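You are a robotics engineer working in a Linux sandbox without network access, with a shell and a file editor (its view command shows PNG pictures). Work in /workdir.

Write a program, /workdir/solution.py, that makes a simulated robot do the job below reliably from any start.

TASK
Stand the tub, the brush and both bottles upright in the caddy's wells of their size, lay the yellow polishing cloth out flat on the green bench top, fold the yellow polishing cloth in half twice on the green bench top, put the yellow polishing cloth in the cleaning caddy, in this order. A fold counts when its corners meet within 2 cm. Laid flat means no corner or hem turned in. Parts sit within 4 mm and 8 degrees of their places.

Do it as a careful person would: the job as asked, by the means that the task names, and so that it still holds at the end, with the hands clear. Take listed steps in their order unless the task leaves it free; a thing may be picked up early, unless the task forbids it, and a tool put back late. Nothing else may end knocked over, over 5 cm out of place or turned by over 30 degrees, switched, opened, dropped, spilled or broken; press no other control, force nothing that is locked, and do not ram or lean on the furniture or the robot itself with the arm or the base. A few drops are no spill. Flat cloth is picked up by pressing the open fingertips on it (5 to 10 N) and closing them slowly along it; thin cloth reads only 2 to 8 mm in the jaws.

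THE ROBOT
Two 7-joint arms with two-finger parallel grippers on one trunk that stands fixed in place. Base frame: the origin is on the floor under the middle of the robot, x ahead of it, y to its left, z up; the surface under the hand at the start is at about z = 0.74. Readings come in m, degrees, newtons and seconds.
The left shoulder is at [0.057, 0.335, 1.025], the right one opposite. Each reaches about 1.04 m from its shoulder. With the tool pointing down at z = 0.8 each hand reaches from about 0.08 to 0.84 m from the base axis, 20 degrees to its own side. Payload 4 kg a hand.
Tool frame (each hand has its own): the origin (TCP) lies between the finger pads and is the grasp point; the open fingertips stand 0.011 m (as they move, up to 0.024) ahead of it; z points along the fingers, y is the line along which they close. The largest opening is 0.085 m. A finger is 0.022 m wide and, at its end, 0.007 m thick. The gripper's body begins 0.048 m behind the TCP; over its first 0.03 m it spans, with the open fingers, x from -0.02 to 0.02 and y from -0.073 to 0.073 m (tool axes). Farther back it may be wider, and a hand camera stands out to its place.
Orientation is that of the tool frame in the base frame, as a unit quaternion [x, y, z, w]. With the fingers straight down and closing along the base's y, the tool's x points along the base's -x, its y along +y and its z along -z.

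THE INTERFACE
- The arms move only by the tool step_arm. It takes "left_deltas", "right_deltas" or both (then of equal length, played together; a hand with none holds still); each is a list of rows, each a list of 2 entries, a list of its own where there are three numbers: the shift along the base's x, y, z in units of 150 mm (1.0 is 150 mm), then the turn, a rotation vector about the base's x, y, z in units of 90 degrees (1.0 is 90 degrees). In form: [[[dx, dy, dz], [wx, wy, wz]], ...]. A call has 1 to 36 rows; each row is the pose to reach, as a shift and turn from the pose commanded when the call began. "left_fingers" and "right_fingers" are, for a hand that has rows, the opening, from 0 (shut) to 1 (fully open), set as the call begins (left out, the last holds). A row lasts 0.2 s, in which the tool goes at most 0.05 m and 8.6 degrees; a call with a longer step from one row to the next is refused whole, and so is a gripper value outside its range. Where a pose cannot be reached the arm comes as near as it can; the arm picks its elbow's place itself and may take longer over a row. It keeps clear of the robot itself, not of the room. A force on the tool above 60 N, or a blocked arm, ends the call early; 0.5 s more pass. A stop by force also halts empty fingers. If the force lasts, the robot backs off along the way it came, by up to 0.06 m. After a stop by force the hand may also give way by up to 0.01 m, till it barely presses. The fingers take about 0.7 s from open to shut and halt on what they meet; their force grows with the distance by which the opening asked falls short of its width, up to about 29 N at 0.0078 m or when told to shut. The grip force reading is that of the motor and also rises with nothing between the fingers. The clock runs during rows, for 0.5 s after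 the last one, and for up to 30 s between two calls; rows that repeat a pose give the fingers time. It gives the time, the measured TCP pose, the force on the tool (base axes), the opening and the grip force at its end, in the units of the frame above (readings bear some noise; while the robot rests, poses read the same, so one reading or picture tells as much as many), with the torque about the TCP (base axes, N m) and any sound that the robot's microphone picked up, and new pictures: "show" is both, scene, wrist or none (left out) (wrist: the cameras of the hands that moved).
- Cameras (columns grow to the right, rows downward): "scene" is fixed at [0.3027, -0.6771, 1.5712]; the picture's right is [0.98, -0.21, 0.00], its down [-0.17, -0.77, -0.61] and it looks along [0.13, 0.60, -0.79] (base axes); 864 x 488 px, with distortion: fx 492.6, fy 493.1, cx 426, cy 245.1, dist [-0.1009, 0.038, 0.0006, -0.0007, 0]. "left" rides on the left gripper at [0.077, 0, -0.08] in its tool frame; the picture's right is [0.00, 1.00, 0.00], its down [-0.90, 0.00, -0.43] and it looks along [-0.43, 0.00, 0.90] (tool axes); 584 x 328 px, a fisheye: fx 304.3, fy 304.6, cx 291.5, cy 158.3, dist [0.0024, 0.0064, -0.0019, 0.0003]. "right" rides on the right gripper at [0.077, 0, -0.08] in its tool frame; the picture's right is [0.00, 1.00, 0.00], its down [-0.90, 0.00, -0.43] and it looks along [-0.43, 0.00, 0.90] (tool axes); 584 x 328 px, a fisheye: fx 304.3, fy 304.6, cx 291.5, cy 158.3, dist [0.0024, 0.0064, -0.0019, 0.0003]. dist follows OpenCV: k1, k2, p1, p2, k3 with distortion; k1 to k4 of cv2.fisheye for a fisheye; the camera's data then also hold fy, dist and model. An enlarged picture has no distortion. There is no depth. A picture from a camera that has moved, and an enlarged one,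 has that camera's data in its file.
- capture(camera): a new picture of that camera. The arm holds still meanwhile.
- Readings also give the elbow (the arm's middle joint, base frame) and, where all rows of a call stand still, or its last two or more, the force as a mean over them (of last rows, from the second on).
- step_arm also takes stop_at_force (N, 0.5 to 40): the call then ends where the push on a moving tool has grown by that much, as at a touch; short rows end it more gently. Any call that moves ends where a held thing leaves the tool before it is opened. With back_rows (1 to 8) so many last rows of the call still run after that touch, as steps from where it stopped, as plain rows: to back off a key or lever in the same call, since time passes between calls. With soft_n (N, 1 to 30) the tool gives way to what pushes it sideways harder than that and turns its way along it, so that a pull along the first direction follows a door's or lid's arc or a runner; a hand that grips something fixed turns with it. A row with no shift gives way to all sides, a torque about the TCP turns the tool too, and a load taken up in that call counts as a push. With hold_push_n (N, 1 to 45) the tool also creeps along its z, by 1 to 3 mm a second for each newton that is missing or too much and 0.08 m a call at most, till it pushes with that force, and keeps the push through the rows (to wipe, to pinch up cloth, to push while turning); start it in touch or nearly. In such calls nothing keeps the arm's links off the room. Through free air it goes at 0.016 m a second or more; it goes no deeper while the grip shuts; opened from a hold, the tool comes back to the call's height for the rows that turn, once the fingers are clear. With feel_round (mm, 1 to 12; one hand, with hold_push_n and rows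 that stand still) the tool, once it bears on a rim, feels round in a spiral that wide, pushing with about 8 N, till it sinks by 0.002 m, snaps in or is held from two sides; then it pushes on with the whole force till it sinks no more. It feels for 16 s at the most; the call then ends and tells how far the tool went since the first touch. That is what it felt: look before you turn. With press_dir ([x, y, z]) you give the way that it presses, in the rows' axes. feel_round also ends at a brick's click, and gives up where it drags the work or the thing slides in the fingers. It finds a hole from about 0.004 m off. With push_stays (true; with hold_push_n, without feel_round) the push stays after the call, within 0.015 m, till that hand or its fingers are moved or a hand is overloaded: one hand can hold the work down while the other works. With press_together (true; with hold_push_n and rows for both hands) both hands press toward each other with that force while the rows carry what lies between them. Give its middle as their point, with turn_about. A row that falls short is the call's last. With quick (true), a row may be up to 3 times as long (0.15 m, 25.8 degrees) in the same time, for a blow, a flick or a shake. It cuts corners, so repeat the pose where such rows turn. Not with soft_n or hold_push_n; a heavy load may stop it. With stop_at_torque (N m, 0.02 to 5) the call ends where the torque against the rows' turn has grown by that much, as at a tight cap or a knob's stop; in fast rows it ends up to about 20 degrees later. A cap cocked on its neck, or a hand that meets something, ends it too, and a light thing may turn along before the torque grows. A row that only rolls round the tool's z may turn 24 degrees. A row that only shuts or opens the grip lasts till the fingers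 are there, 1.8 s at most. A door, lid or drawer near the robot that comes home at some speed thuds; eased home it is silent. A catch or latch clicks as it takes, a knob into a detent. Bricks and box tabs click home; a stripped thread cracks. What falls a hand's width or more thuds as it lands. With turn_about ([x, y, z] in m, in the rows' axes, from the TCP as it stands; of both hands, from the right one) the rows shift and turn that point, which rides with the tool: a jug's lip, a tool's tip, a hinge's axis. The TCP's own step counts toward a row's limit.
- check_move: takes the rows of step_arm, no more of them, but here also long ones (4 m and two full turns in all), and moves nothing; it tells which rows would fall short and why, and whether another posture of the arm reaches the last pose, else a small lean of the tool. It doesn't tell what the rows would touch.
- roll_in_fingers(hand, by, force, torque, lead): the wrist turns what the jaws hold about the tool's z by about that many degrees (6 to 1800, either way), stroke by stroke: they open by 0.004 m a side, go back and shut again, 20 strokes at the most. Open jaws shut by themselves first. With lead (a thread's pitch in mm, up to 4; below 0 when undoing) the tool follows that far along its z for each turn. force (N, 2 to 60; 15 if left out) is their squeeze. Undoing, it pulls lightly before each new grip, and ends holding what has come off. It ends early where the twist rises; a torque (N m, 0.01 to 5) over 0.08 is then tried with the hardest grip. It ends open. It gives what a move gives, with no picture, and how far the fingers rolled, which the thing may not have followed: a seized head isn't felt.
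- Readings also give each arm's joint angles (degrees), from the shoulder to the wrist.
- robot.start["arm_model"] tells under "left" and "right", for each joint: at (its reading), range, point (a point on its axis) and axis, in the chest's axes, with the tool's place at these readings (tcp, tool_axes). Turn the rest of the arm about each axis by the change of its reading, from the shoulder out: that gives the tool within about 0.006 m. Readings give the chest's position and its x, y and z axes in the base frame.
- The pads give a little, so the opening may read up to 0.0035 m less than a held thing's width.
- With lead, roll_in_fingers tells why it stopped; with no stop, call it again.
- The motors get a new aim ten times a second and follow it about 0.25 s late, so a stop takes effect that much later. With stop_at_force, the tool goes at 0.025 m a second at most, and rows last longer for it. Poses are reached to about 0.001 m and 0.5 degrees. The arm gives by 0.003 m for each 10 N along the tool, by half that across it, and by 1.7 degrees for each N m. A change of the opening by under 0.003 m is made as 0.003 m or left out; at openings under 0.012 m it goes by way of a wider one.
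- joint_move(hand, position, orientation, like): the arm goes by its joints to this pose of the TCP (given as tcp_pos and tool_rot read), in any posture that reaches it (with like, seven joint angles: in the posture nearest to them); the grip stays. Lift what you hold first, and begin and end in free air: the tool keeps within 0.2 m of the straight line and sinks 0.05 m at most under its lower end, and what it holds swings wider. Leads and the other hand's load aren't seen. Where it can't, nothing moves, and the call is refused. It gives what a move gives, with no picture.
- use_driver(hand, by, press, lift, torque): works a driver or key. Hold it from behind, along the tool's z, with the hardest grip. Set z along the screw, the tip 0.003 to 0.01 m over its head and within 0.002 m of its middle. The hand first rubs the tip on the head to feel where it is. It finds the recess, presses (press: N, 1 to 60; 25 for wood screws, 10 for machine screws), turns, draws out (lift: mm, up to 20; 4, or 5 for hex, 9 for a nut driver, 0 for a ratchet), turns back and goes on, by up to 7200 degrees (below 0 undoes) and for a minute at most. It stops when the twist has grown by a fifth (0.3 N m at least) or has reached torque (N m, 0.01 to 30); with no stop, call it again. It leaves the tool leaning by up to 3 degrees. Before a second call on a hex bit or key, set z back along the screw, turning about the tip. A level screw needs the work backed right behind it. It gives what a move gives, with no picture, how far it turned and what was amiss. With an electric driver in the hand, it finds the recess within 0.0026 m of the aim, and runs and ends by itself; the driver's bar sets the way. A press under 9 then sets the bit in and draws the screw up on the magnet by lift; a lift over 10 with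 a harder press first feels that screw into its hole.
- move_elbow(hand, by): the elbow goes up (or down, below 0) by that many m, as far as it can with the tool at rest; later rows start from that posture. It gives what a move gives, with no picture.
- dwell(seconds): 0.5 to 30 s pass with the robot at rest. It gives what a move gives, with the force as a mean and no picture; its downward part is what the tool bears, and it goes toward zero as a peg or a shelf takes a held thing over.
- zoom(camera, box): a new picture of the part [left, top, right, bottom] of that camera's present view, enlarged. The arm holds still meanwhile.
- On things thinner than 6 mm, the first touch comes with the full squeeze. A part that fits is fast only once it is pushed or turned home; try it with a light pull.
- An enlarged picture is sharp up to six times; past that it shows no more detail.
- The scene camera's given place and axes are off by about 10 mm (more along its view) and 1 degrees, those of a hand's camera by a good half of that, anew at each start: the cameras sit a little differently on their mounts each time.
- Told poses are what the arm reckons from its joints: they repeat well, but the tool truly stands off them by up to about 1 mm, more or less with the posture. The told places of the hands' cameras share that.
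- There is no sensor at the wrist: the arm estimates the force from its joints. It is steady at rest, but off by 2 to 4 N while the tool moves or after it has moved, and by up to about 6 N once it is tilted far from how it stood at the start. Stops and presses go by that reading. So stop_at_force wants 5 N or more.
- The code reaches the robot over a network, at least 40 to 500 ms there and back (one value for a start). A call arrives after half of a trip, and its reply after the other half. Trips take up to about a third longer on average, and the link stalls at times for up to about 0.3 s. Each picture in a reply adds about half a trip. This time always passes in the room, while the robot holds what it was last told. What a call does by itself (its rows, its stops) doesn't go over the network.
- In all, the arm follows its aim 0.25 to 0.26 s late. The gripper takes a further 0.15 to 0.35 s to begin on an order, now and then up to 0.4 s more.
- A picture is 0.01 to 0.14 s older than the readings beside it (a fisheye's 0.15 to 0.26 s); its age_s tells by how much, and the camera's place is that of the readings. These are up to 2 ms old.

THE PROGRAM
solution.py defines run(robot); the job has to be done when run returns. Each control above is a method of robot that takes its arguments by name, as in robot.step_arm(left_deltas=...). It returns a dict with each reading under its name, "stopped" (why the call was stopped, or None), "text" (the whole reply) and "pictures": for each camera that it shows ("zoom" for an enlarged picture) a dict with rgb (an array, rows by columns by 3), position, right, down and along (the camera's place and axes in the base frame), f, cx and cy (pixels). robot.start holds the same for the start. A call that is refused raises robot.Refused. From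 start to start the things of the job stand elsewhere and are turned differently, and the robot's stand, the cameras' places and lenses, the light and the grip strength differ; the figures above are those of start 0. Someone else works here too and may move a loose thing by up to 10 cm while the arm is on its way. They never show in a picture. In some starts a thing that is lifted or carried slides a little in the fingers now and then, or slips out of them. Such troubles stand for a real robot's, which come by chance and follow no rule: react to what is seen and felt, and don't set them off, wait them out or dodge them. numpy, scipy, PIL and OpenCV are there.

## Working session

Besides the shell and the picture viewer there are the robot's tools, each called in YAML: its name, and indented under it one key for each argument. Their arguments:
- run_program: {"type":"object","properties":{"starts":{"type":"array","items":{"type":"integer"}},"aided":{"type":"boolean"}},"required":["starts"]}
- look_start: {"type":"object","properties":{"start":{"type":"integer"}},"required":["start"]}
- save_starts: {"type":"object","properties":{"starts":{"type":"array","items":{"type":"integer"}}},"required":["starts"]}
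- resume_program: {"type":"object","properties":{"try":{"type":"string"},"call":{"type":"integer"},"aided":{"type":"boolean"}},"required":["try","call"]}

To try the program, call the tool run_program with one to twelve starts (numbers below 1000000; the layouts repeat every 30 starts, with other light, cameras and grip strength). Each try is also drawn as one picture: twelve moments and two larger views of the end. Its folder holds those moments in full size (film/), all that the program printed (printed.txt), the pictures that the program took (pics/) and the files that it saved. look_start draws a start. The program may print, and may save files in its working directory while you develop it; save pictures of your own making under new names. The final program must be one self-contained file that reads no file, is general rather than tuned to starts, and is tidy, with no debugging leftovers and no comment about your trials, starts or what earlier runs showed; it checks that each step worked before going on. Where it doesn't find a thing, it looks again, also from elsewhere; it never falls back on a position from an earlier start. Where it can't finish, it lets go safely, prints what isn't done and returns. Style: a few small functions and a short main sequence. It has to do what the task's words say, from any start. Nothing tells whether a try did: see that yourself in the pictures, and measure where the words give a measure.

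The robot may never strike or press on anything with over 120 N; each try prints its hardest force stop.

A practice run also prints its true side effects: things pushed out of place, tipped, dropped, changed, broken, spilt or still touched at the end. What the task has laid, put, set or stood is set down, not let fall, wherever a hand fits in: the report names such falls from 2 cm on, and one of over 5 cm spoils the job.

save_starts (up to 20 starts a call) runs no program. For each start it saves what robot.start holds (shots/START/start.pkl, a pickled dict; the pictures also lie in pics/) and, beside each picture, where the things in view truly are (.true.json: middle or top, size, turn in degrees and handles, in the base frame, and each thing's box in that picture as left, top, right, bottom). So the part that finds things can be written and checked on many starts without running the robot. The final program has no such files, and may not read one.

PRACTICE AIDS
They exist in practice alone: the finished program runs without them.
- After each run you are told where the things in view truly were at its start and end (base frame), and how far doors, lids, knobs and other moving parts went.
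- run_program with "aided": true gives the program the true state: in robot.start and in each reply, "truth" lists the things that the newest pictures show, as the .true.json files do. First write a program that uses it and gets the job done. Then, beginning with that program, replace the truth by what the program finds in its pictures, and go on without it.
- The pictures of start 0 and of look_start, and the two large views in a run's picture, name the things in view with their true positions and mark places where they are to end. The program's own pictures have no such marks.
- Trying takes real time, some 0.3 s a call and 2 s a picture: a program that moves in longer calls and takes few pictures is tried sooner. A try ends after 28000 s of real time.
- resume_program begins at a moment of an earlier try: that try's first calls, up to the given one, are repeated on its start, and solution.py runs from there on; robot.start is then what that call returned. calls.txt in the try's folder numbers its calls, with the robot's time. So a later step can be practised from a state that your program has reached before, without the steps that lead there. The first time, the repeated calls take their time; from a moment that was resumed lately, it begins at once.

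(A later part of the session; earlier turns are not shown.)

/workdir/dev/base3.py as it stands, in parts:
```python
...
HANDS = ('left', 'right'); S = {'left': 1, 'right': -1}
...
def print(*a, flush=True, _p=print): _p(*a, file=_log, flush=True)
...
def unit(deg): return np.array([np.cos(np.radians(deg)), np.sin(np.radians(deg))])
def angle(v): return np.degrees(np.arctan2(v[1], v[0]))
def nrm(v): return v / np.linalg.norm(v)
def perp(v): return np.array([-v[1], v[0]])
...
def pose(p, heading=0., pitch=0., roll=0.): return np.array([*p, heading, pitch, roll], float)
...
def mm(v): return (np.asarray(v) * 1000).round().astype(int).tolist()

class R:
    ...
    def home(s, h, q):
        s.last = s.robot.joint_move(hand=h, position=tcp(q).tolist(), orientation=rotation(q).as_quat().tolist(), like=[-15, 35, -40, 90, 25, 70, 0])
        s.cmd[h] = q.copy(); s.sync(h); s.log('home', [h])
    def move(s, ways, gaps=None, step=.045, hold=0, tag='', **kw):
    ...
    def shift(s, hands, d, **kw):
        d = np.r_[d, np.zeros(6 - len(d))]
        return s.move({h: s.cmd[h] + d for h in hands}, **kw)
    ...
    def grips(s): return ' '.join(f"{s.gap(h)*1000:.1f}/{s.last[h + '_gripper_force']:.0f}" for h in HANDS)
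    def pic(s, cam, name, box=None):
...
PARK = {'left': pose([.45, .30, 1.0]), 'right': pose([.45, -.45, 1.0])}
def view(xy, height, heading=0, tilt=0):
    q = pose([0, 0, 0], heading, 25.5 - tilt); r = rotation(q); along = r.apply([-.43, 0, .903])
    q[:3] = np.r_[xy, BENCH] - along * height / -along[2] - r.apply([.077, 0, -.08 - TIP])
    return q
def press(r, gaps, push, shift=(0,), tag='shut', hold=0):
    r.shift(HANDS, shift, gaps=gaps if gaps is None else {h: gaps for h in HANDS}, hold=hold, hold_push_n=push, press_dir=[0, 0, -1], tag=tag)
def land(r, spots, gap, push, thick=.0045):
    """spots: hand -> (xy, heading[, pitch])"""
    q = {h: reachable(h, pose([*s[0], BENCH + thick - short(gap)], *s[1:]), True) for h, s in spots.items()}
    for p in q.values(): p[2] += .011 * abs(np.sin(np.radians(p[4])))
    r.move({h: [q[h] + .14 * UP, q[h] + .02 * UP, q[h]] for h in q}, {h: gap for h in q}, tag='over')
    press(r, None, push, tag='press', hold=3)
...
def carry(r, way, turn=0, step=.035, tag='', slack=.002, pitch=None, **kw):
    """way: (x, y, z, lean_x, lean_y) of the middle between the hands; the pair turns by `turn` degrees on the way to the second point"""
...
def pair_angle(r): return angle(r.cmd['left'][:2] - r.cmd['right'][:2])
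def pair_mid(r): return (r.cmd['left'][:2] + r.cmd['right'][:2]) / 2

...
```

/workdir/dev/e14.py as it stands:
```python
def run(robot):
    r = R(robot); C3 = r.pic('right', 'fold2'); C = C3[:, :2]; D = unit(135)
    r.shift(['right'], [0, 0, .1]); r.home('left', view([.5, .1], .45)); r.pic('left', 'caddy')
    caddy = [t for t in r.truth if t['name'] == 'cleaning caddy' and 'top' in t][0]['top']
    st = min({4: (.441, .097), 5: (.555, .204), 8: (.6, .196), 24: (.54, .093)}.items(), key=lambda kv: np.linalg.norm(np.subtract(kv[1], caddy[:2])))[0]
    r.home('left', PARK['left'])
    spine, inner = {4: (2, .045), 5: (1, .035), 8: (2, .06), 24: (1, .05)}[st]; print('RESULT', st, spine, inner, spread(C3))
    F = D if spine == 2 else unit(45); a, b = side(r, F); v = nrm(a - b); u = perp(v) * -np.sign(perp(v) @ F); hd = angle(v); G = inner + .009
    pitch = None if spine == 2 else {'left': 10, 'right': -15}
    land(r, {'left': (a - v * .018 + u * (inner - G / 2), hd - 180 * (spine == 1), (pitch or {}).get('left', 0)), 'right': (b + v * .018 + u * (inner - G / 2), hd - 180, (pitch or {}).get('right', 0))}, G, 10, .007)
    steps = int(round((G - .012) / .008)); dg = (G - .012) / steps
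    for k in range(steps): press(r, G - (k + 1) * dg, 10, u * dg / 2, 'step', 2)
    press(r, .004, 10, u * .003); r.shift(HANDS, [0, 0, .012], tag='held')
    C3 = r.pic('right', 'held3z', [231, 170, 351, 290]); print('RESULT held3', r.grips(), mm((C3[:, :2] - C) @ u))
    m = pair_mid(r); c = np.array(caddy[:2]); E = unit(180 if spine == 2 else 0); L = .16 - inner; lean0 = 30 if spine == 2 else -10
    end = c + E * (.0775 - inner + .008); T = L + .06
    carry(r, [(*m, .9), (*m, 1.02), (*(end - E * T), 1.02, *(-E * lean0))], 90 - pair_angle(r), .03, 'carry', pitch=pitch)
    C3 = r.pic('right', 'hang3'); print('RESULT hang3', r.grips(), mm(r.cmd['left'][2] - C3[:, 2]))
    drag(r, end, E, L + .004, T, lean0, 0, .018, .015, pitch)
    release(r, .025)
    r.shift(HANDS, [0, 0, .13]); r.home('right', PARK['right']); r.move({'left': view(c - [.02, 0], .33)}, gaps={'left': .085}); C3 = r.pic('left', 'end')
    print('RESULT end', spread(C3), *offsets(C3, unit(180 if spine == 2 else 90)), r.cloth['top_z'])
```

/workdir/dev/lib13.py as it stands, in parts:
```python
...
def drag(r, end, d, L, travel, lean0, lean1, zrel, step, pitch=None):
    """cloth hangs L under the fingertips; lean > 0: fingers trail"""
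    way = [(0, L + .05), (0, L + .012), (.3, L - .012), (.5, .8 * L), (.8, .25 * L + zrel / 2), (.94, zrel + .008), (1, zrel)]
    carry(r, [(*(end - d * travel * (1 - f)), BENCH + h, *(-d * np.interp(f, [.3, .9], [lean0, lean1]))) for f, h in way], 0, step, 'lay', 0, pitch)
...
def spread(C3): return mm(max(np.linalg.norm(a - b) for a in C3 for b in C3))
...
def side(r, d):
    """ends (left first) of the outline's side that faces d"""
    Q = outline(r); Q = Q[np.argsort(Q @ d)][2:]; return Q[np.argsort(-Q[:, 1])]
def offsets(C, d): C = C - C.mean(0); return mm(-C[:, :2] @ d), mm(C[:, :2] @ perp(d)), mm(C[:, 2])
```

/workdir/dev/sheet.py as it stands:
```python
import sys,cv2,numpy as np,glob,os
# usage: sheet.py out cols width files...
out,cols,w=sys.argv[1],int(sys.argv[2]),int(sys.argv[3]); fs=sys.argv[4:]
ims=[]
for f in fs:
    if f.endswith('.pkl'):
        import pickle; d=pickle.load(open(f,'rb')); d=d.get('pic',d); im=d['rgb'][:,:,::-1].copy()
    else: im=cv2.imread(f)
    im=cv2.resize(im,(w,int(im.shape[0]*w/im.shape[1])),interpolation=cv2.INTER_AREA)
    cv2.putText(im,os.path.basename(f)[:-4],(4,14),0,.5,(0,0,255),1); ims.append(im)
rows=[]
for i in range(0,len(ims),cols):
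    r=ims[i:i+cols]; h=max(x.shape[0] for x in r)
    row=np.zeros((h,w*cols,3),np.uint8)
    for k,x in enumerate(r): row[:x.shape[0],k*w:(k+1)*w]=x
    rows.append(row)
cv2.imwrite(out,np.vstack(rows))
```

resume_program:
  try: "016_start4"
  call: 66
  aided: true

```text
start 4: the program ran to its end; ended at 234 s after 25 calls; force stops 0; side effects: none; picture: runs/017_start4/film.png
truly, at the start (base frame, m): cleaning caddy middle [0.44, 0.063, 0.754], turned -92.0 degrees; green swab tub middle [0.258, 0.167, 0.78], turned -92.0 degrees; blue screen spray middle [0.252, 0.037, 0.792], turned -92.0 degrees; red keyboard brush middle [0.255, 0.099, 0.78], turned -92.0 degrees; orange dropper bottle middle [0.25, -0.021, 0.779], turned -92.0 degrees; yellow polishing cloth middle [0.395, -0.337, 0.759], its own corners [[0.462, -0.36, 0.741], [0.472, -0.266, 0.741], [0.305, -0.354, 0.741], [0.391, -0.463, 0.741]], 25% lying open; green bench top top [0.53, -0.355, 0.74], turned -90.0 degrees; cleaning caddy top [0.441, 0.097, 0.744], turned -92.0 degrees; bottle tray middle [0.254, 0.079, 0.744], turned -92.0 degrees
truly, at the end (base frame, m): cleaning caddy middle [0.438, 0.064, 0.754], turned -92.0 degrees; green swab tub middle [0.258, 0.167, 0.78], turned -92.0 degrees; blue screen spray middle [0.252, 0.037, 0.792], turned -92.0 degrees; red keyboard brush middle [0.255, 0.099, 0.78], turned -92.0 degrees; orange dropper bottle middle [0.25, -0.021, 0.779], turned -92.0 degrees; yellow polishing cloth middle [0.51, 0.122, 0.765], its own corners [[0.592, 0.067, 0.769], [0.598, 0.074, 0.762], [0.605, 0.076, 0.765], [0.572, 0.053, 0.768]], 20% lying open; green bench top top [0.53, -0.355, 0.74], turned -90.0 degrees; cleaning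 caddy top [0.44, 0.098, 0.744], turned -92.0 degrees; bottle tray middle [0.254, 0.079, 0.744], turned -92.0 degrees
```

resume_program:
  try: "016_start5"
  call: 66
  aided: true

```text
start 5: the program ran to its end; ended at 231 s after 24 calls; force stops 0; side effects: none; picture: runs/018_start5/film.png
truly, at the start (base frame, m): cleaning caddy middle [0.555, 0.17, 0.754], turned -90.0 degrees; green swab tub middle [0.361, 0.256, 0.78], turned -90.0 degrees; blue screen spray middle [0.361, 0.126, 0.792], turned -90.0 degrees; red keyboard brush middle [0.361, 0.188, 0.78], turned -90.0 degrees; orange dropper bottle middle [0.36, 0.068, 0.779], turned -90.0 degrees; yellow polishing cloth middle [0.495, -0.237, 0.759], its own corners [[0.562, -0.26, 0.741], [0.572, -0.166, 0.741], [0.405, -0.254, 0.741], [0.491, -0.363, 0.741]], 25% lying open; green bench top top [0.63, -0.255, 0.74], turned -90.0 degrees; cleaning caddy top [0.555, 0.204, 0.744], turned -90.0 degrees; bottle tray middle [0.361, 0.168, 0.744], turned -90.0 degrees
truly, at the end (base frame, m): cleaning caddy middle [0.556, 0.17, 0.754], turned -90.0 degrees; green swab tub middle [0.361, 0.256, 0.78], turned -90.0 degrees; blue screen spray middle [0.361, 0.126, 0.792], turned -90.0 degrees; red keyboard brush middle [0.361, 0.188, 0.78], turned -90.0 degrees; orange dropper bottle middle [0.36, 0.068, 0.779], turned -90.0 degrees; yellow polishing cloth middle [0.529, 0.091, 0.759], its own corners [[0.413, -0.008, 0.745], [0.422, -0.016, 0.751], [0.513, 0.096, 0.774], [0.532, 0.094, 0.776]], 34% lying open; green bench top top [0.63, -0.255, 0.74], turned -90.0 degrees; cleaning caddy top [0.556, 0.204, 0.744], turned -90.0 degrees; bottle tray middle [0.361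, 0.168, 0.744], turned -90.0 degrees
```

```bash
cd /workdir; ls runs | tail -4
```

```text
016_start8
016_start9
017_start4
018_start5
```

```bash
cd /workdir && grep -h RESULT runs/017_start4/log.txt runs/018_start5/log.txt; cut -c1-260 runs/017_start4/log.txt | sed 's/q\[[^]]*\]//g' | tail -22; python3 dev/sheet.py pics/v.png 4 330 runs/017_start4/{held3z,hang3,end}.pkl runs/017_start4/film/11* runs/018_start5/{held3z,hang3,end}.pkl runs/018_start5/film/11*; ls runs/017_start4/film
```

```text
RESULT 4 2 0.045 10
RESULT held3 10.9/26 4.6/16 [2, 3, 2, -7]
RESULT hang3 10.1/23 3.8/0 [126, 124, 122, 127]
RESULT end 40 [0, 6, 13, -20] [1, -6, -8, 15] [3, -4, -1, 2] 0.796
RESULT 5 1 0.035 12
RESULT held3 4.0/1 10.8/43 [3, 3, 2, 1]
RESULT hang3 3.5/0 10.8/42 [197, 184, 141, 122]
RESULT end 160 [50, 58, -54, -53] [57, 48, -43, -62] [-17, -11, 12, 14] 0.781
[  27 t=194.7] press   l: [ 0.5251 -0.2388  0.7396] [44. -0. -6.] F[0.5, 1.2, 7.9] gap 0.0549 gf 2.0   r: [ 0.4378 -0.3252  0.7394] [-136.   -0.    0.] F[-0.3, -1.0, 8.7] gap 0.0553 gf 2.0 
[  34 t=195.9] step   l: [ 0.5264 -0.24    0.7406] [44. -0. -7.] F[-2.8, 4.2, 10.3] gap 0.0469 gf 3.4   r: [ 0.4417 -0.3289  0.7409] [-136.   -0.    0.] F[-0.6, -1.6, 11.0] gap 0.0455 gf 2.5 
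[  42 t=197.6] step   l: [ 0.529  -0.2429  0.7417] [45. -1. -7.] F[-1.7, 4.1, 11.8] gap 0.0371 gf 3.8   r: [ 0.4453 -0.3323  0.7419] [-136.   -0.    1.] F[-0.9, -1.9, 11.1] gap 0.0364 gf 2.2 
[  51 t=199.3] step   l: [ 0.5327 -0.2466  0.7422] [44. -1. -8.] F[-2.1, 4.7, 10.6] gap 0.028 gf 2.4   r: [ 0.4468 -0.3339  0.7433] [-136.    0.    0.] F[-1.9, 0.3, 13.3] gap 0.0273 gf 2.2 
[  59 t=201.0] step   l: [ 0.5354 -0.2496  0.7424] [44. -1. -9.] F[-2.1, 5.1, 9.9] gap 0.0189 gf 3.3   r: [ 0.4497 -0.3357  0.7441] [-136.   -0.    0.] F[-0.8, 0.9, 11.1] gap 0.0185 gf 2.9 
[  71 t=202.8] step   l: [ 0.5395 -0.2546  0.7424] [ 44.  -1. -10.] F[-0.7, 1.1, 10.4] gap 0.014 gf 8.6   r: [ 0.4528 -0.338   0.7446] [-136.   -0.    0.] F[-0.3, 2.3, 11.3] gap 0.0112 gf 8.1 
[  82 t=204.3] shut   l: [ 0.5417 -0.2571  0.7425] [ 44.  -1. -10.] F[1.0, 2.6, 10.3] gap 0.0119 gf 28.9   r: [ 0.4548 -0.3402  0.7447] [-136.   -0.    0.] F[-0.7, 2.0, 11.0] gap 0.0077 gf 26.1 
[  89 t=205.1] held   l: [ 0.5409 -0.2559  0.7472] [ 44.  -1. -10.] F[1.6, -0.5, 1.9] gap 0.0109 gf 25.7   r: [ 0.4539 -0.3409  0.7524] [-136.   -0.   -0.] F[1.6, 0.4, 0.2] gap 0.0046 gf 16.2 
pic held3z ([[0.512, -0.44, 0.742], [0.52, -0.439, 0.744], [0.521, -0.443, 0.747], [0.509, -0.437, 0.745]], 0.774, 0.23)
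RESULT held3 10.9/26 4.6/16 [2, 3, 2, -7]
   TEXT ['stopped in row 5 (right hand): the held thing left the tool; the commanded pose is now the measured one']
[ 102 t=207.0] carry stopped in row 5 (right hand): the held thing left the tool; the commanded pose is now the measured one  l: [ 0.5406 -0.2553  0.8682] [ 44.  -1. -13.] F[3.0, 0.5, 0.7] gap 0.0101 gf 23.4   r: [ 0.4533 -0.341
pic hang3 ([[0.49, -0.35, 0.742], [0.499, -0.35, 0.744], [0.499, -0.354, 0.746], [0.481, -0.34, 0.741]], 0.885, 0.14)
RESULT hang3 10.1/23 3.8/0 [126, 124, 122, 127]
[ 161 t=218.0] lay   l: [0.444  0.1395 0.7587] [44. -0. -0.] F[3.6, -0.3, 0.2] gap 0.0101 gf 23.5   r: [0.3569 0.0534 0.758 ] [-136.    0.   -0.] F[0.6, 0.3, 1.7] gap 0.0038 gf 0.1 
[ 169 t=219.2] open   l: [0.4442 0.1396 0.7575] [44. -0. -0.] F[2.0, -0.6, 1.4] gap 0.0252 gf 0.0   r: [0.3574 0.0533 0.7584] [-136.    0.   -0.] F[1.3, -0.3, 1.2] gap 0.0248 gf 0.1 
[ 175 t=220.7] out   l: [0.4435 0.1396 0.8286] [44. -0. -0.] F[2.3, -0.8, -0.1] gap 0.0252 gf 0.0   r: [0.3578 0.0535 0.8285] [-136.    0.   -0.] F[-0.3, 1.2, 0.0] gap 0.0248 gf 0.0 
[ 177 t=221.9]    l: [0.4442 0.1397 0.9585] [44.  0. -0.] F[2.2, 0.8, 0.4] gap 0.0252 gf 0.1   r: [0.357  0.0542 0.9591] [-136.    0.   -0.] F[-0.2, 0.8, 0.7] gap 0.0248 gf 0.0 
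[ 187 t=231.4] home   r: [ 0.4498 -0.45    0.9997] [-0. -0. -0.] F[-0.1, 0.0, -0.1] gap 0.0248 gf 0.1 
[ 190 t=234.1]    l: [0.3948 0.0966 0.9431] [-0. 25.  0.] F[1.9, 0.8, 0.4] gap 0.0851 gf 0.0 
pic end ([[0.592, 0.067, 0.769], [0.598, 0.074, 0.762], [0.605, 0.076, 0.765], [0.572, 0.053, 0.768]], 0.796, 0.2)
RESULT end 40 [0, 6, 13, -20] [1, -6, -8, 15] [3, -4, -1, 2] 0.796
00_0s.png
01_16s.png
02_36s.png
03_53s.png
04_71s.png
05_87s.png
06_109s.png
07_125s.png
08_154s.png
09_178s.png
10_215s.png
11_234s.png
```

View /workdir/runs/017_start4/film.png

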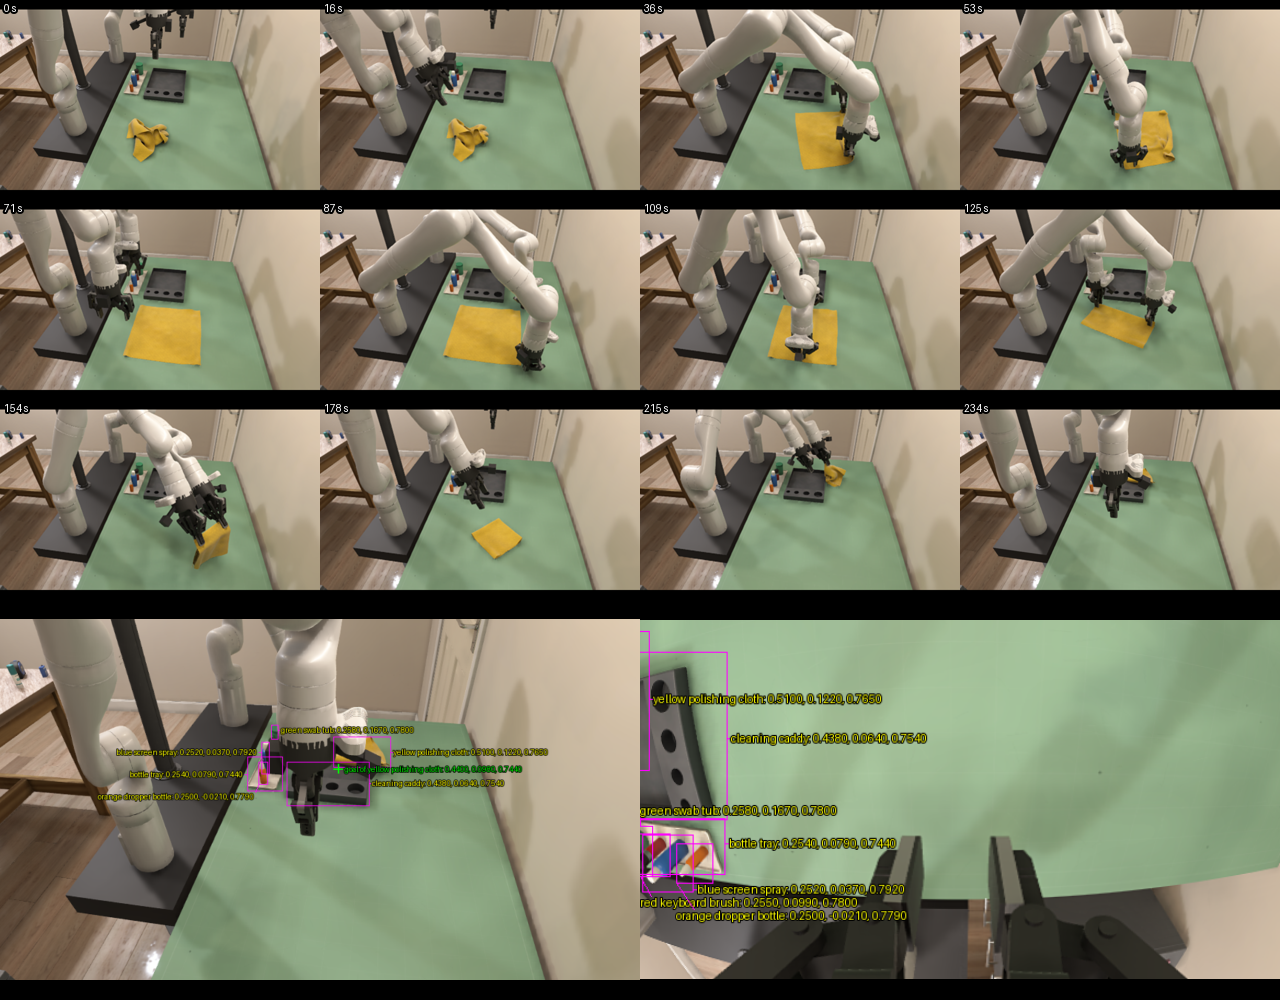

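```bash
cd /workdir && sed -i 's/press(r, .004, 10, u \* .003)/press(r, .0, 10, u * .003)/' dev/e14.py && cat dev/base3.py dev/lib13.py dev/e14.py > solution.py; python3 dev/sheet.py pics/v.png 3 440 runs/017_start4/{held3z,hang3,end}.pkl runs/018_start5/{held3z,hang3,end}.pkl
```

```text
(no output)
```

View /workdir/pics/v.png

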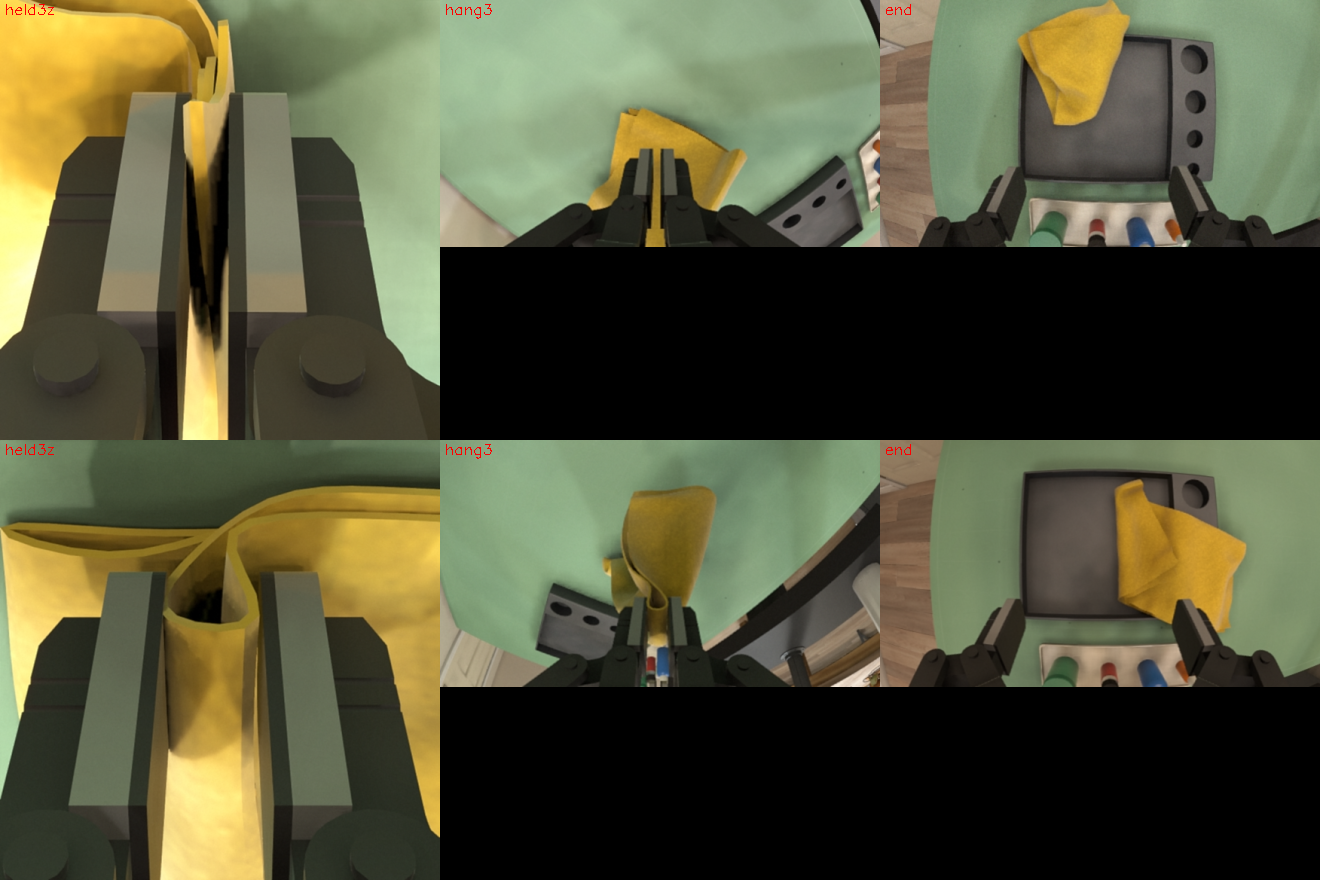

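resume_program:
  try: "016_start4"
  call: 66
  aided: true

```text
start 4: the program ran to its end; ended at 234 s after 24 calls; force stops 0; side effects: none; picture: runs/019_start4/film.png
truly, at the start (base frame, m): cleaning caddy middle [0.44, 0.063, 0.754], turned -92.0 degrees; green swab tub middle [0.258, 0.167, 0.78], turned -92.0 degrees; blue screen spray middle [0.252, 0.037, 0.792], turned -92.0 degrees; red keyboard brush middle [0.255, 0.099, 0.78], turned -92.0 degrees; orange dropper bottle middle [0.25, -0.021, 0.779], turned -92.0 degrees; yellow polishing cloth middle [0.395, -0.337, 0.759], its own corners [[0.462, -0.36, 0.741], [0.472, -0.266, 0.741], [0.305, -0.354, 0.741], [0.391, -0.463, 0.741]], 25% lying open; green bench top top [0.53, -0.355, 0.74], turned -90.0 degrees; cleaning caddy top [0.441, 0.097, 0.744], turned -92.0 degrees; bottle tray middle [0.254, 0.079, 0.744], turned -92.0 degrees
truly, at the end (base frame, m): cleaning caddy middle [0.44, 0.063, 0.754], turned -92.0 degrees; green swab tub middle [0.258, 0.167, 0.78], turned -92.0 degrees; blue screen spray middle [0.252, 0.037, 0.792], turned -92.0 degrees; red keyboard brush middle [0.255, 0.099, 0.78], turned -92.0 degrees; orange dropper bottle middle [0.25, -0.021, 0.779], turned -92.0 degrees; yellow polishing cloth middle [0.454, 0.091, 0.748], its own corners [[0.539, 0.023, 0.747], [0.538, 0.026, 0.749], [0.509, 0.003, 0.748], [0.505, 0.004, 0.751]], 27% lying open; green bench top top [0.53, -0.355, 0.74], turned -90.0 degrees; cleaning caddy top [0.441, 0.097, 0.744], turned -92.0 degrees; bottle tray middle [0.254, 0.079, 0.744], turned -92.0 degrees
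```

resume_program:
  try: "016_start5"
  call: 66
  aided: true

```text
start 5: the program ran to its end; ended at 233 s after 23 calls; force stops 0; side effects: none; picture: runs/020_start5/film.png
truly, at the start (base frame, m): cleaning caddy middle [0.555, 0.17, 0.754], turned -90.0 degrees; green swab tub middle [0.361, 0.256, 0.78], turned -90.0 degrees; blue screen spray middle [0.361, 0.126, 0.792], turned -90.0 degrees; red keyboard brush middle [0.361, 0.188, 0.78], turned -90.0 degrees; orange dropper bottle middle [0.36, 0.068, 0.779], turned -90.0 degrees; yellow polishing cloth middle [0.495, -0.237, 0.759], its own corners [[0.562, -0.26, 0.741], [0.572, -0.166, 0.741], [0.405, -0.254, 0.741], [0.491, -0.363, 0.741]], 25% lying open; green bench top top [0.63, -0.255, 0.74], turned -90.0 degrees; cleaning caddy top [0.555, 0.204, 0.744], turned -90.0 degrees; bottle tray middle [0.361, 0.168, 0.744], turned -90.0 degrees
truly, at the end (base frame, m): cleaning caddy middle [0.555, 0.17, 0.754], turned -90.0 degrees; green swab tub middle [0.361, 0.256, 0.78], turned -90.0 degrees; blue screen spray middle [0.361, 0.126, 0.792], turned -90.0 degrees; red keyboard brush middle [0.361, 0.188, 0.78], turned -90.0 degrees; orange dropper bottle middle [0.36, 0.068, 0.779], turned -90.0 degrees; yellow polishing cloth middle [0.541, 0.246, 0.757], its own corners [[0.475, 0.357, 0.745], [0.472, 0.29, 0.745], [0.486, 0.115, 0.745], [0.49, 0.13, 0.747]], 33% lying open; green bench top top [0.63, -0.255, 0.74], turned -90.0 degrees; cleaning caddy top [0.555, 0.204, 0.744], turned -90.0 degrees; bottle tray middle [0.361, 0.168, 0.744], turned -90.0 degrees
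```

```bash
cd /workdir; grep -h -e RESULT -e stopped -e SHORT runs/019_start4/log.txt runs/020_start5/log.txt | cut -c1-200
```

```text
RESULT 4 2 0.045 10
RESULT held3 10.5/29 3.8/33 [9, 9, -12, -16]
RESULT hang3 9.5/27 3.5/33 [148, 140, 107, 90]
RESULT end 40 [16, 15, -14, -18] [-9, -12, 11, 10] [-2, 0, -1, 2] 0.766
RESULT 5 1 0.035 12
RESULT held3 2.0/43 2.9/18 [-2, -1, -2, -6]
RESULT hang3 2.0/43 2.9/18 [209, 213, 129, 121]
RESULT end 242 [-134, -67, 108, 93] [6, 9, -5, -9] [0, 0, 0, 2] 0.796
```

```bash
cd /workdir
cat > dev/e14.py <<'E'
def run(robot):
    r = R(robot); C3 = r.pic('right', 'fold2'); C = C3[:, :2]; D = unit(135)
    x = np.mean(C[:, 1]); st = 4 if x < -.38 else 5
    caddy = {4: (.441, .097), 5: (.555, .204)}[st]
    inner, out = {4: (.076, .009), 5: (.085, -.012)}[st]; print('RESULT', st, inner, spread(C3), *offsets(C3, D))
    a, b = side(r, D); v = nrm(a - b); u = perp(v) * -np.sign(perp(v) @ D); hd = angle(v); G = min(inner + out, .085)
    r.move({'right': pose([*(b - v * .075), .765], angle(v) - 180, -20)}, {'right': .085}); r.pic('right', 'side'); r.shift(['right'], [0, 0, .12])
    land(r, {'left': (a - v * .018 + u * (inner - G / 2), hd), 'right': (b + v * .018 + u * (inner - G / 2), hd - 180)}, G, 10, .009)
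    press(r, 0, 10); r.shift(HANDS, [0, 0, .012], tag='held')
    C3 = r.pic('right', 'held3z', [231, 170, 351, 290]); print('RESULT held3', r.grips(), mm((C3[:, :2] - C) @ u), *offsets(C3, D))
    m = pair_mid(r); c = np.array(caddy[:2]); E = unit(180); L = .16 - inner; lean0 = 30
    end = c + E * (.0775 - inner + .0); T = L + .06
    carry(r, [(*m, .86), (*m, .95), (*(end - E * T), .95, *(-E * lean0))], 90 - pair_angle(r), .03, 'carry')
    C3 = r.pic('right', 'hang3'); print('RESULT hang3', r.grips(), mm(r.cmd['left'][2] - C3[:, 2]))
    drag(r, end, E, L + .004, T, lean0, 0, .014, .015)
    C3 = r.pic('right', 'down3', [201, 140, 381, 320]); print('RESULT down3', spread(C3), *offsets(C3, E))
    if out < 0:
        press(r, None, 6, hold=3); press(r, G, 6, hold=4)
    else:
        r.shift(HANDS, [0], gaps={h: .06 for h in HANDS}, hold=2)
        r.shift(HANDS, [*(E * .05), -.003], step=.01)
    C3 = r.pic('right', 'open3'); print('RESULT open3', spread(C3), *offsets(C3, E))
    r.shift(HANDS, [0, 0, .17]); r.home('right', PARK['right']); r.move({'left': view(c - [.02, 0], .33)}, gaps={'left': .085}); C3 = r.pic('left', 'end')
    print('RESULT end', spread(C3), *offsets(C3, E), r.cloth['top_z'], r.cloth['lies_open'])
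E
cat dev/base3.py dev/lib13.py dev/e14.py > solution.py
```

```text
(no output)
```

resume_program:
  try: "016_start4"
  call: 66
  aided: true

```text
start 4: the program ran to its end; ended at 227 s after 20 calls; force stops 0; side effects: none; picture: runs/021_start4/film.png
truly, at the start (base frame, m): cleaning caddy middle [0.44, 0.063, 0.754], turned -92.0 degrees; green swab tub middle [0.258, 0.167, 0.78], turned -92.0 degrees; blue screen spray middle [0.252, 0.037, 0.792], turned -92.0 degrees; red keyboard brush middle [0.255, 0.099, 0.78], turned -92.0 degrees; orange dropper bottle middle [0.25, -0.021, 0.779], turned -92.0 degrees; yellow polishing cloth middle [0.395, -0.337, 0.759], its own corners [[0.462, -0.36, 0.741], [0.472, -0.266, 0.741], [0.305, -0.354, 0.741], [0.391, -0.463, 0.741]], 25% lying open; green bench top top [0.53, -0.355, 0.74], turned -90.0 degrees; cleaning caddy top [0.441, 0.097, 0.744], turned -92.0 degrees; bottle tray middle [0.254, 0.079, 0.744], turned -92.0 degrees
truly, at the end (base frame, m): cleaning caddy middle [0.44, 0.063, 0.754], turned -92.0 degrees; green swab tub middle [0.258, 0.167, 0.78], turned -92.0 degrees; blue screen spray middle [0.252, 0.037, 0.792], turned -92.0 degrees; red keyboard brush middle [0.255, 0.099, 0.78], turned -92.0 degrees; orange dropper bottle middle [0.25, -0.021, 0.779], turned -92.0 degrees; yellow polishing cloth middle [0.472, 0.09, 0.749], its own corners [[0.527, 0.001, 0.747], [0.525, 0.002, 0.751], [0.53, 0.003, 0.753], [0.52, 0.002, 0.755]], 25% lying open; green bench top top [0.53, -0.355, 0.74], turned -90.0 degrees; cleaning caddy top [0.441, 0.097, 0.744], turned -92.0 degrees; bottle tray middle [0.254, 0.079, 0.744], turned -92.0 degrees
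```

resume_program:
  try: "016_start5"
  call: 66
  aided: true

```text
start 5: the program ran to its end; ended at 233 s after 20 calls; force stops 0; side effects: none; picture: runs/022_start5/film.png
truly, at the start (base frame, m): cleaning caddy middle [0.555, 0.17, 0.754], turned -90.0 degrees; green swab tub middle [0.361, 0.256, 0.78], turned -90.0 degrees; blue screen spray middle [0.361, 0.126, 0.792], turned -90.0 degrees; red keyboard brush middle [0.361, 0.188, 0.78], turned -90.0 degrees; orange dropper bottle middle [0.36, 0.068, 0.779], turned -90.0 degrees; yellow polishing cloth middle [0.495, -0.237, 0.759], its own corners [[0.562, -0.26, 0.741], [0.572, -0.166, 0.741], [0.405, -0.254, 0.741], [0.491, -0.363, 0.741]], 25% lying open; green bench top top [0.63, -0.255, 0.74], turned -90.0 degrees; cleaning caddy top [0.555, 0.204, 0.744], turned -90.0 degrees; bottle tray middle [0.361, 0.168, 0.744], turned -90.0 degrees
truly, at the end (base frame, m): cleaning caddy middle [0.555, 0.17, 0.754], turned -90.0 degrees; green swab tub middle [0.361, 0.256, 0.78], turned -90.0 degrees; blue screen spray middle [0.361, 0.126, 0.792], turned -90.0 degrees; red keyboard brush middle [0.361, 0.188, 0.78], turned -90.0 degrees; orange dropper bottle middle [0.36, 0.068, 0.779], turned -90.0 degrees; yellow polishing cloth middle [0.593, 0.203, 0.753], its own corners [[0.658, 0.129, 0.747], [0.657, 0.131, 0.749], [0.657, 0.132, 0.75], [0.658, 0.135, 0.752]], 21% lying open; green bench top top [0.63, -0.255, 0.74], turned -90.0 degrees; cleaning caddy top [0.555, 0.204, 0.744], turned -90.0 degrees; bottle tray middle [0.361, 0.168, 0.744], turned -90.0 degrees
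```

```bash
cd /workdir; grep -h -e RESULT -e stopped -e SHORT runs/021_start4/log.txt runs/022_start5/log.txt | cut -c1-200;  python3 dev/sheet.py pics/v.png 5 300 runs/021_start4/{side,held3z,down3,open3,end}.pkl runs/022_start5/{side,held3z,down3,open3,end}.pkl
```

```text
RESULT 4 0.076 10 [-4, 0, 4, 0] [3, -5, -2, 3] [-3, 0, 2, 2]
RESULT held3 8.8/31 8.0/31 [-41, -40, -41, -51] [-1, 3, 6, -8] [2, -3, -1, 2] [-2, 0, 2, 1]
RESULT hang3 3.5/33 7.3/29 [92, 83, 84, 66]
RESULT down3 12 [2, -1, 4, -6] [1, 1, -1, -1] [-5, -1, 2, 3]
RESULT open3 10 [1, -1, 4, -6] [1, 0, -1, 0] [-4, 0, 2, 3]
RESULT end 11 [1, -1, 4, -6] [1, 0, -1, 0] [-4, 0, 2, 4] 0.781 0.25
RESULT 5 0.085 12 [-6, 0, 3, 4] [5, 0, -3, -1] [-2, 0, 0, 3]
RESULT held3 4.8/42 8.4/20 [-24, -25, -26, -28] [-5, 0, 2, 2] [4, 1, -3, -2] [-1, -1, 0, 2]
RESULT hang3 4.4/42 8.4/19 [77, 70, 68, 64]
RESULT down3 7 [0, -1, 0, 2] [2, 1, 0, -2] [-2, -1, 1, 3]
RESULT open3 8 [0, 0, -1, 0] [3, 1, -1, -3] [-3, -1, 1, 2]
RESULT end 8 [1, 0, 0, 1] [3, 1, 0, -3] [-3, -1, 0, 2] 0.781 0.21
```

View /workdir/pics/v.png

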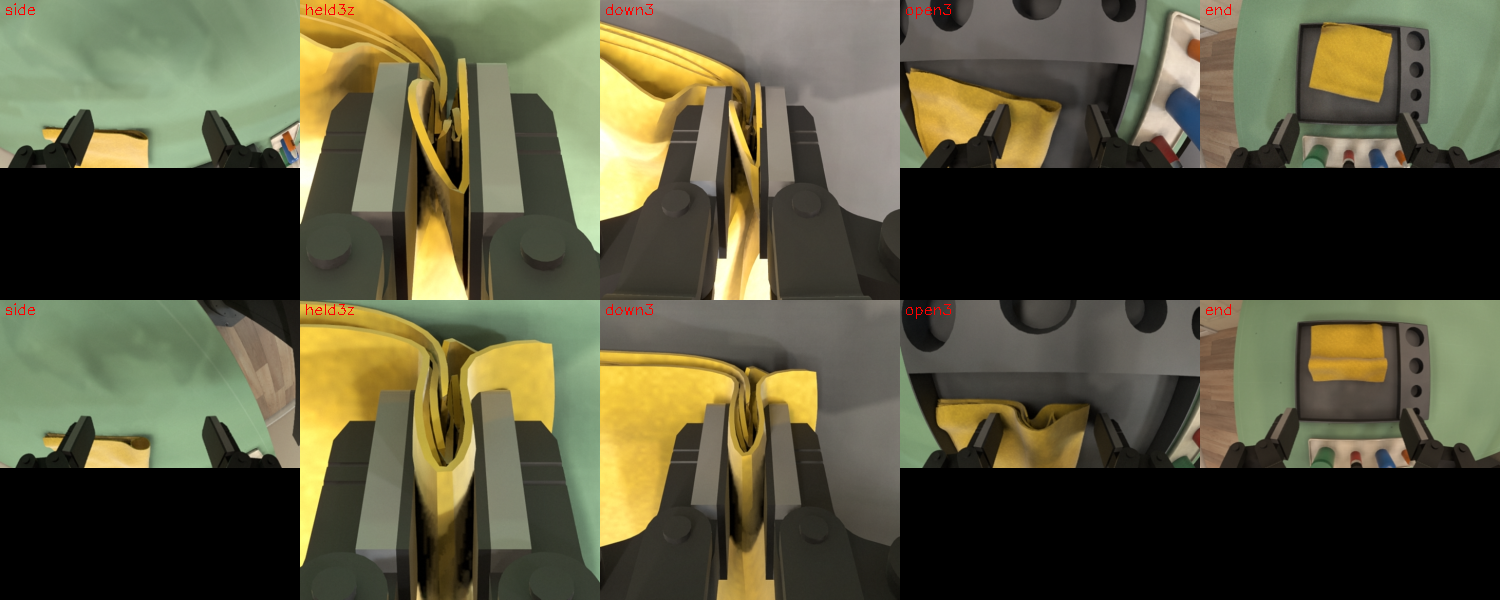

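```bash
cd /workdir
grep -n "cal_\|tray" dev/e11.py dev/e12.py | cut -c1-260 | head -12; python3 dev/sheet.py pics/v.png 3 500 runs/014_start5/{cal_l0,cal_l1,cal_l2,cal_l3,cal_l4,cal_r1,cal_r3,tray0,tray1}.pkl
```

```text
dev/e11.py:47:    r.home('right', PARK['right']); r.home('left', view((.42, .15), .55)); r.pic('left', 'cal_l0')
dev/e11.py:49:        r.move({'left': view(w, ht, hd, tilt)}); r.pic('left', 'cal_l%d' % (k + 1))
dev/e11.py:50:    r.pic('left', 'cal_lz', [146, 76, 438, 240])
dev/e11.py:51:    r.move({'left': view((w[0] - .19, w[1] + .13), .33, 0, 25)}); r.pic('left', 'tray0')
dev/e11.py:52:    r.move({'left': view((w[0] - .19, w[1] + .13), .33, -60, 25)}); r.pic('left', 'tray1')
dev/e11.py:55:        r.move({'right': view(w, ht, hd, tilt)}); r.pic('right', 'cal_r%d' % (k + 1))
```

View /workdir/pics/v.png

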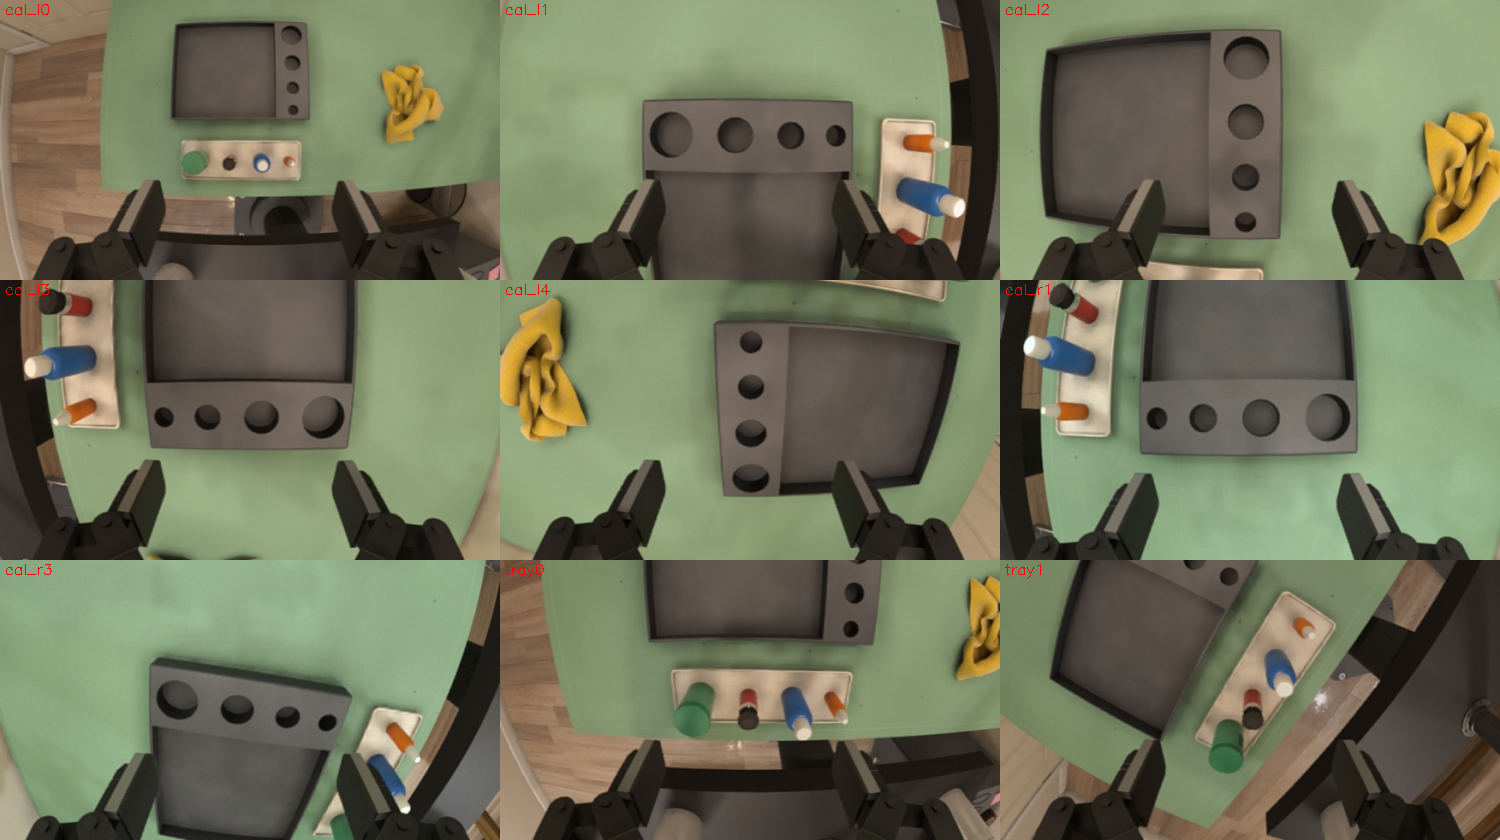

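```bash
cd /workdir && python3 - <<'E'
import json,glob,numpy as np,pickle
d=pickle.load(open('runs/014_start5/cal_l1.pkl','rb'))
for t in d['truth']: print({k:v for k,v in t.items() if k not in('box','boxes')})
sizes={}
for s in range(30):
    T=[]
    for f in glob.glob(f'shots/{s}/pics/*.true.json'):
        j=json.load(open(f)); T+= j if isinstance(j,list) else j.get('things',j)
    row={}
    for t in T:
        key=t['name']+('T' if 'top' in t else '')
        row[key]=t.get('centre') or t.get('middle') or t.get('top'); sizes.setdefault(key,set()).add(tuple(t.get('size',())))
    sp=[round(float(np.linalg.norm(np.r_[row[k][:2],.795+.31]-[.057,.335,1.025])),2) for k in row if k.split()[0] in('green','blue','red','orange') and 'bench' not in k]
    print(s,row.get('green swab tub'),sorted(sp)[:2],end=' | ')
print(); print({k:v for k,v in sizes.items() if 'cloth' not in k})
E
sed -n 48p dev/e11.py; sed -n 54p dev/e11.py
```

```text
{'name': 'cleaning caddy', 'centre': [0.555, 0.17, 0.754], 'size': [0.292, 0.216, 0.028], 'yaw': -90.0, 'tilt': 0, 'foot_top_z': [0.74, 0.768]}
{'name': 'green swab tub', 'centre': [0.361, 0.256, 0.78], 'size': [0.045, 0.044, 0.072], 'yaw': -90.0, 'tilt': 0, 'foot_top_z': [0.744, 0.816]}
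{'name': 'blue screen spray', 'centre': [0.361, 0.126, 0.792], 'size': [0.033, 0.032, 0.096], 'yaw': -90.0, 'tilt': 0, 'foot_top_z': [0.744, 0.84]}
{'name': 'red keyboard brush', 'centre': [0.361, 0.188, 0.78], 'size': [0.026, 0.025, 0.073], 'yaw': -90.0, 'tilt': 0, 'foot_top_z': [0.744, 0.817]}
{'name': 'orange dropper bottle', 'centre': [0.36, 0.068, 0.779], 'size': [0.02, 0.02, 0.07], 'yaw': -90.0, 'tilt': 0, 'foot_top_z': [0.744, 0.814]}
{'name': 'yellow polishing cloth', 'centre': [0.495, -0.237, 0.759], 'corners': [[0.404, -0.168, 0.748], [0.454, -0.338, 0.746], [0.585, -0.261, 0.767], [0.572, -0.166, 0.741]], 'top_z': 0.803, 'own_corners': [[0.562, -0.26, 0.741], [0.572, -0.166, 0.741], [0.405, -0.254, 0.741], [0.491, -0.363, 0.741]], 'lies_open': 0.25}
{'name': 'green bench top', 'top': [0.63, -0.255, 0.74], 'size': [1.51, 0.68], 'yaw': -90.0}
{'name': 'cleaning caddy', 'top': [0.555, 0.204, 0.744], 'size': [0.212, 0.204], 'yaw': -90.0}
{'name': 'bottle tray', 'centre': [0.361, 0.168, 0.744], 'size': [0.256, 0.084, 0.009], 'yaw': -90.0, 'tilt': 0, 'foot_top_z': [0.74, 0.749]}
0 [0.362, 0.18, 0.78] [0.35, 0.39] | 1 [0.26, 0.196, 0.78] [0.26, 0.3] | 2 [0.318, 0.208, 0.78] [0.3, 0.34] | 3 [0.357, 0.254, 0.78] [0.32, 0.34] | 4 [0.258, 0.167, 0.78] [0.27, 0.32] | 5 [0.361, 0.256, 0.78] [0.32, 0.35] | 6 [0.351, 0.28, 0.78] [0.31, 0.33] | 7 [0.268, 0.258, 0.78] [0.24, 0.27] | 8 [0.403, 0.246, 0.78] [0.37, 0.39] | 9 [0.311, 0.287, 0.78] [0.27, 0.29] | 10 [0.263, 0.325, 0.78] [0.22, 0.24] | 11 [0.363, 0.331, 0.78] [0.32, 0.32] | 12 [0.257, 0.243, 0.78] [0.23, 0.27] | 13 [0.308, 0.288, 0.78] [0.27, 0.29] | 14 [0.265, 0.16, 0.78] [0.28, 0.32] | 15 [0.324, 0.199, 0.78] [0.31, 0.34] | 16 [0.268, 0.269, 0.78] [0.24, 0.26] | 17 [0.362, 0.31, 0.78] [0.32, 0.32] | 18 [0.319, 0.274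, 0.78] [0.28, 0.3] | 19 [0.369, 0.236, 0.78] [0.34, 0.36] | 20 [0.304, 0.243, 0.78] [0.28, 0.31] | 21 [0.369, 0.243, 0.78] [0.33, 0.36] | 22 [0.269, 0.282, 0.78] [0.23, 0.25] | 23 [0.331, 0.367, 0.78] [0.29, 0.29] | 24 [0.352, 0.177, 0.78] [0.34, 0.38] | 25 [0.318, 0.171, 0.78] [0.32, 0.35] | 26 [0.378, 0.229, 0.78] [0.35, 0.37] | 27 [0.277, 0.22, 0.78] [0.26, 0.3] | 28 [0.363, 0.278, 0.78] [0.32, 0.34] | 29 [0.354, 0.311, 0.78] [0.31, 0.32] | 
{'cleaning caddy': {(0.292, 0.216, 0.028)}, 'green swab tub': {(0.045, 0.044, 0.072)}, 'blue screen spray': {(0.033, 0.032, 0.096)}, 'red keyboard brush': {(0.026, 0.025, 0.073)}, 'orange dropper bottle': {(0.02, 0.02, 0.07)}, 'green bench topT': {(1.51, 0.68)}, 'cleaning caddyT': {(0.212, 0.204)}, 'bottle tray': {(0.256, 0.084, 0.009)}}
    for k, (ht, hd, tilt) in enumerate([(.27, -90, 0), (.27, 0, 0), (.27, 90, 15), (.27, -180, 25)]):
    for k, (ht, hd, tilt) in enumerate([(.27, 90, 0), (.27, 0, 0), (.27, -80, 25), (.45, 45, 0)]):
```

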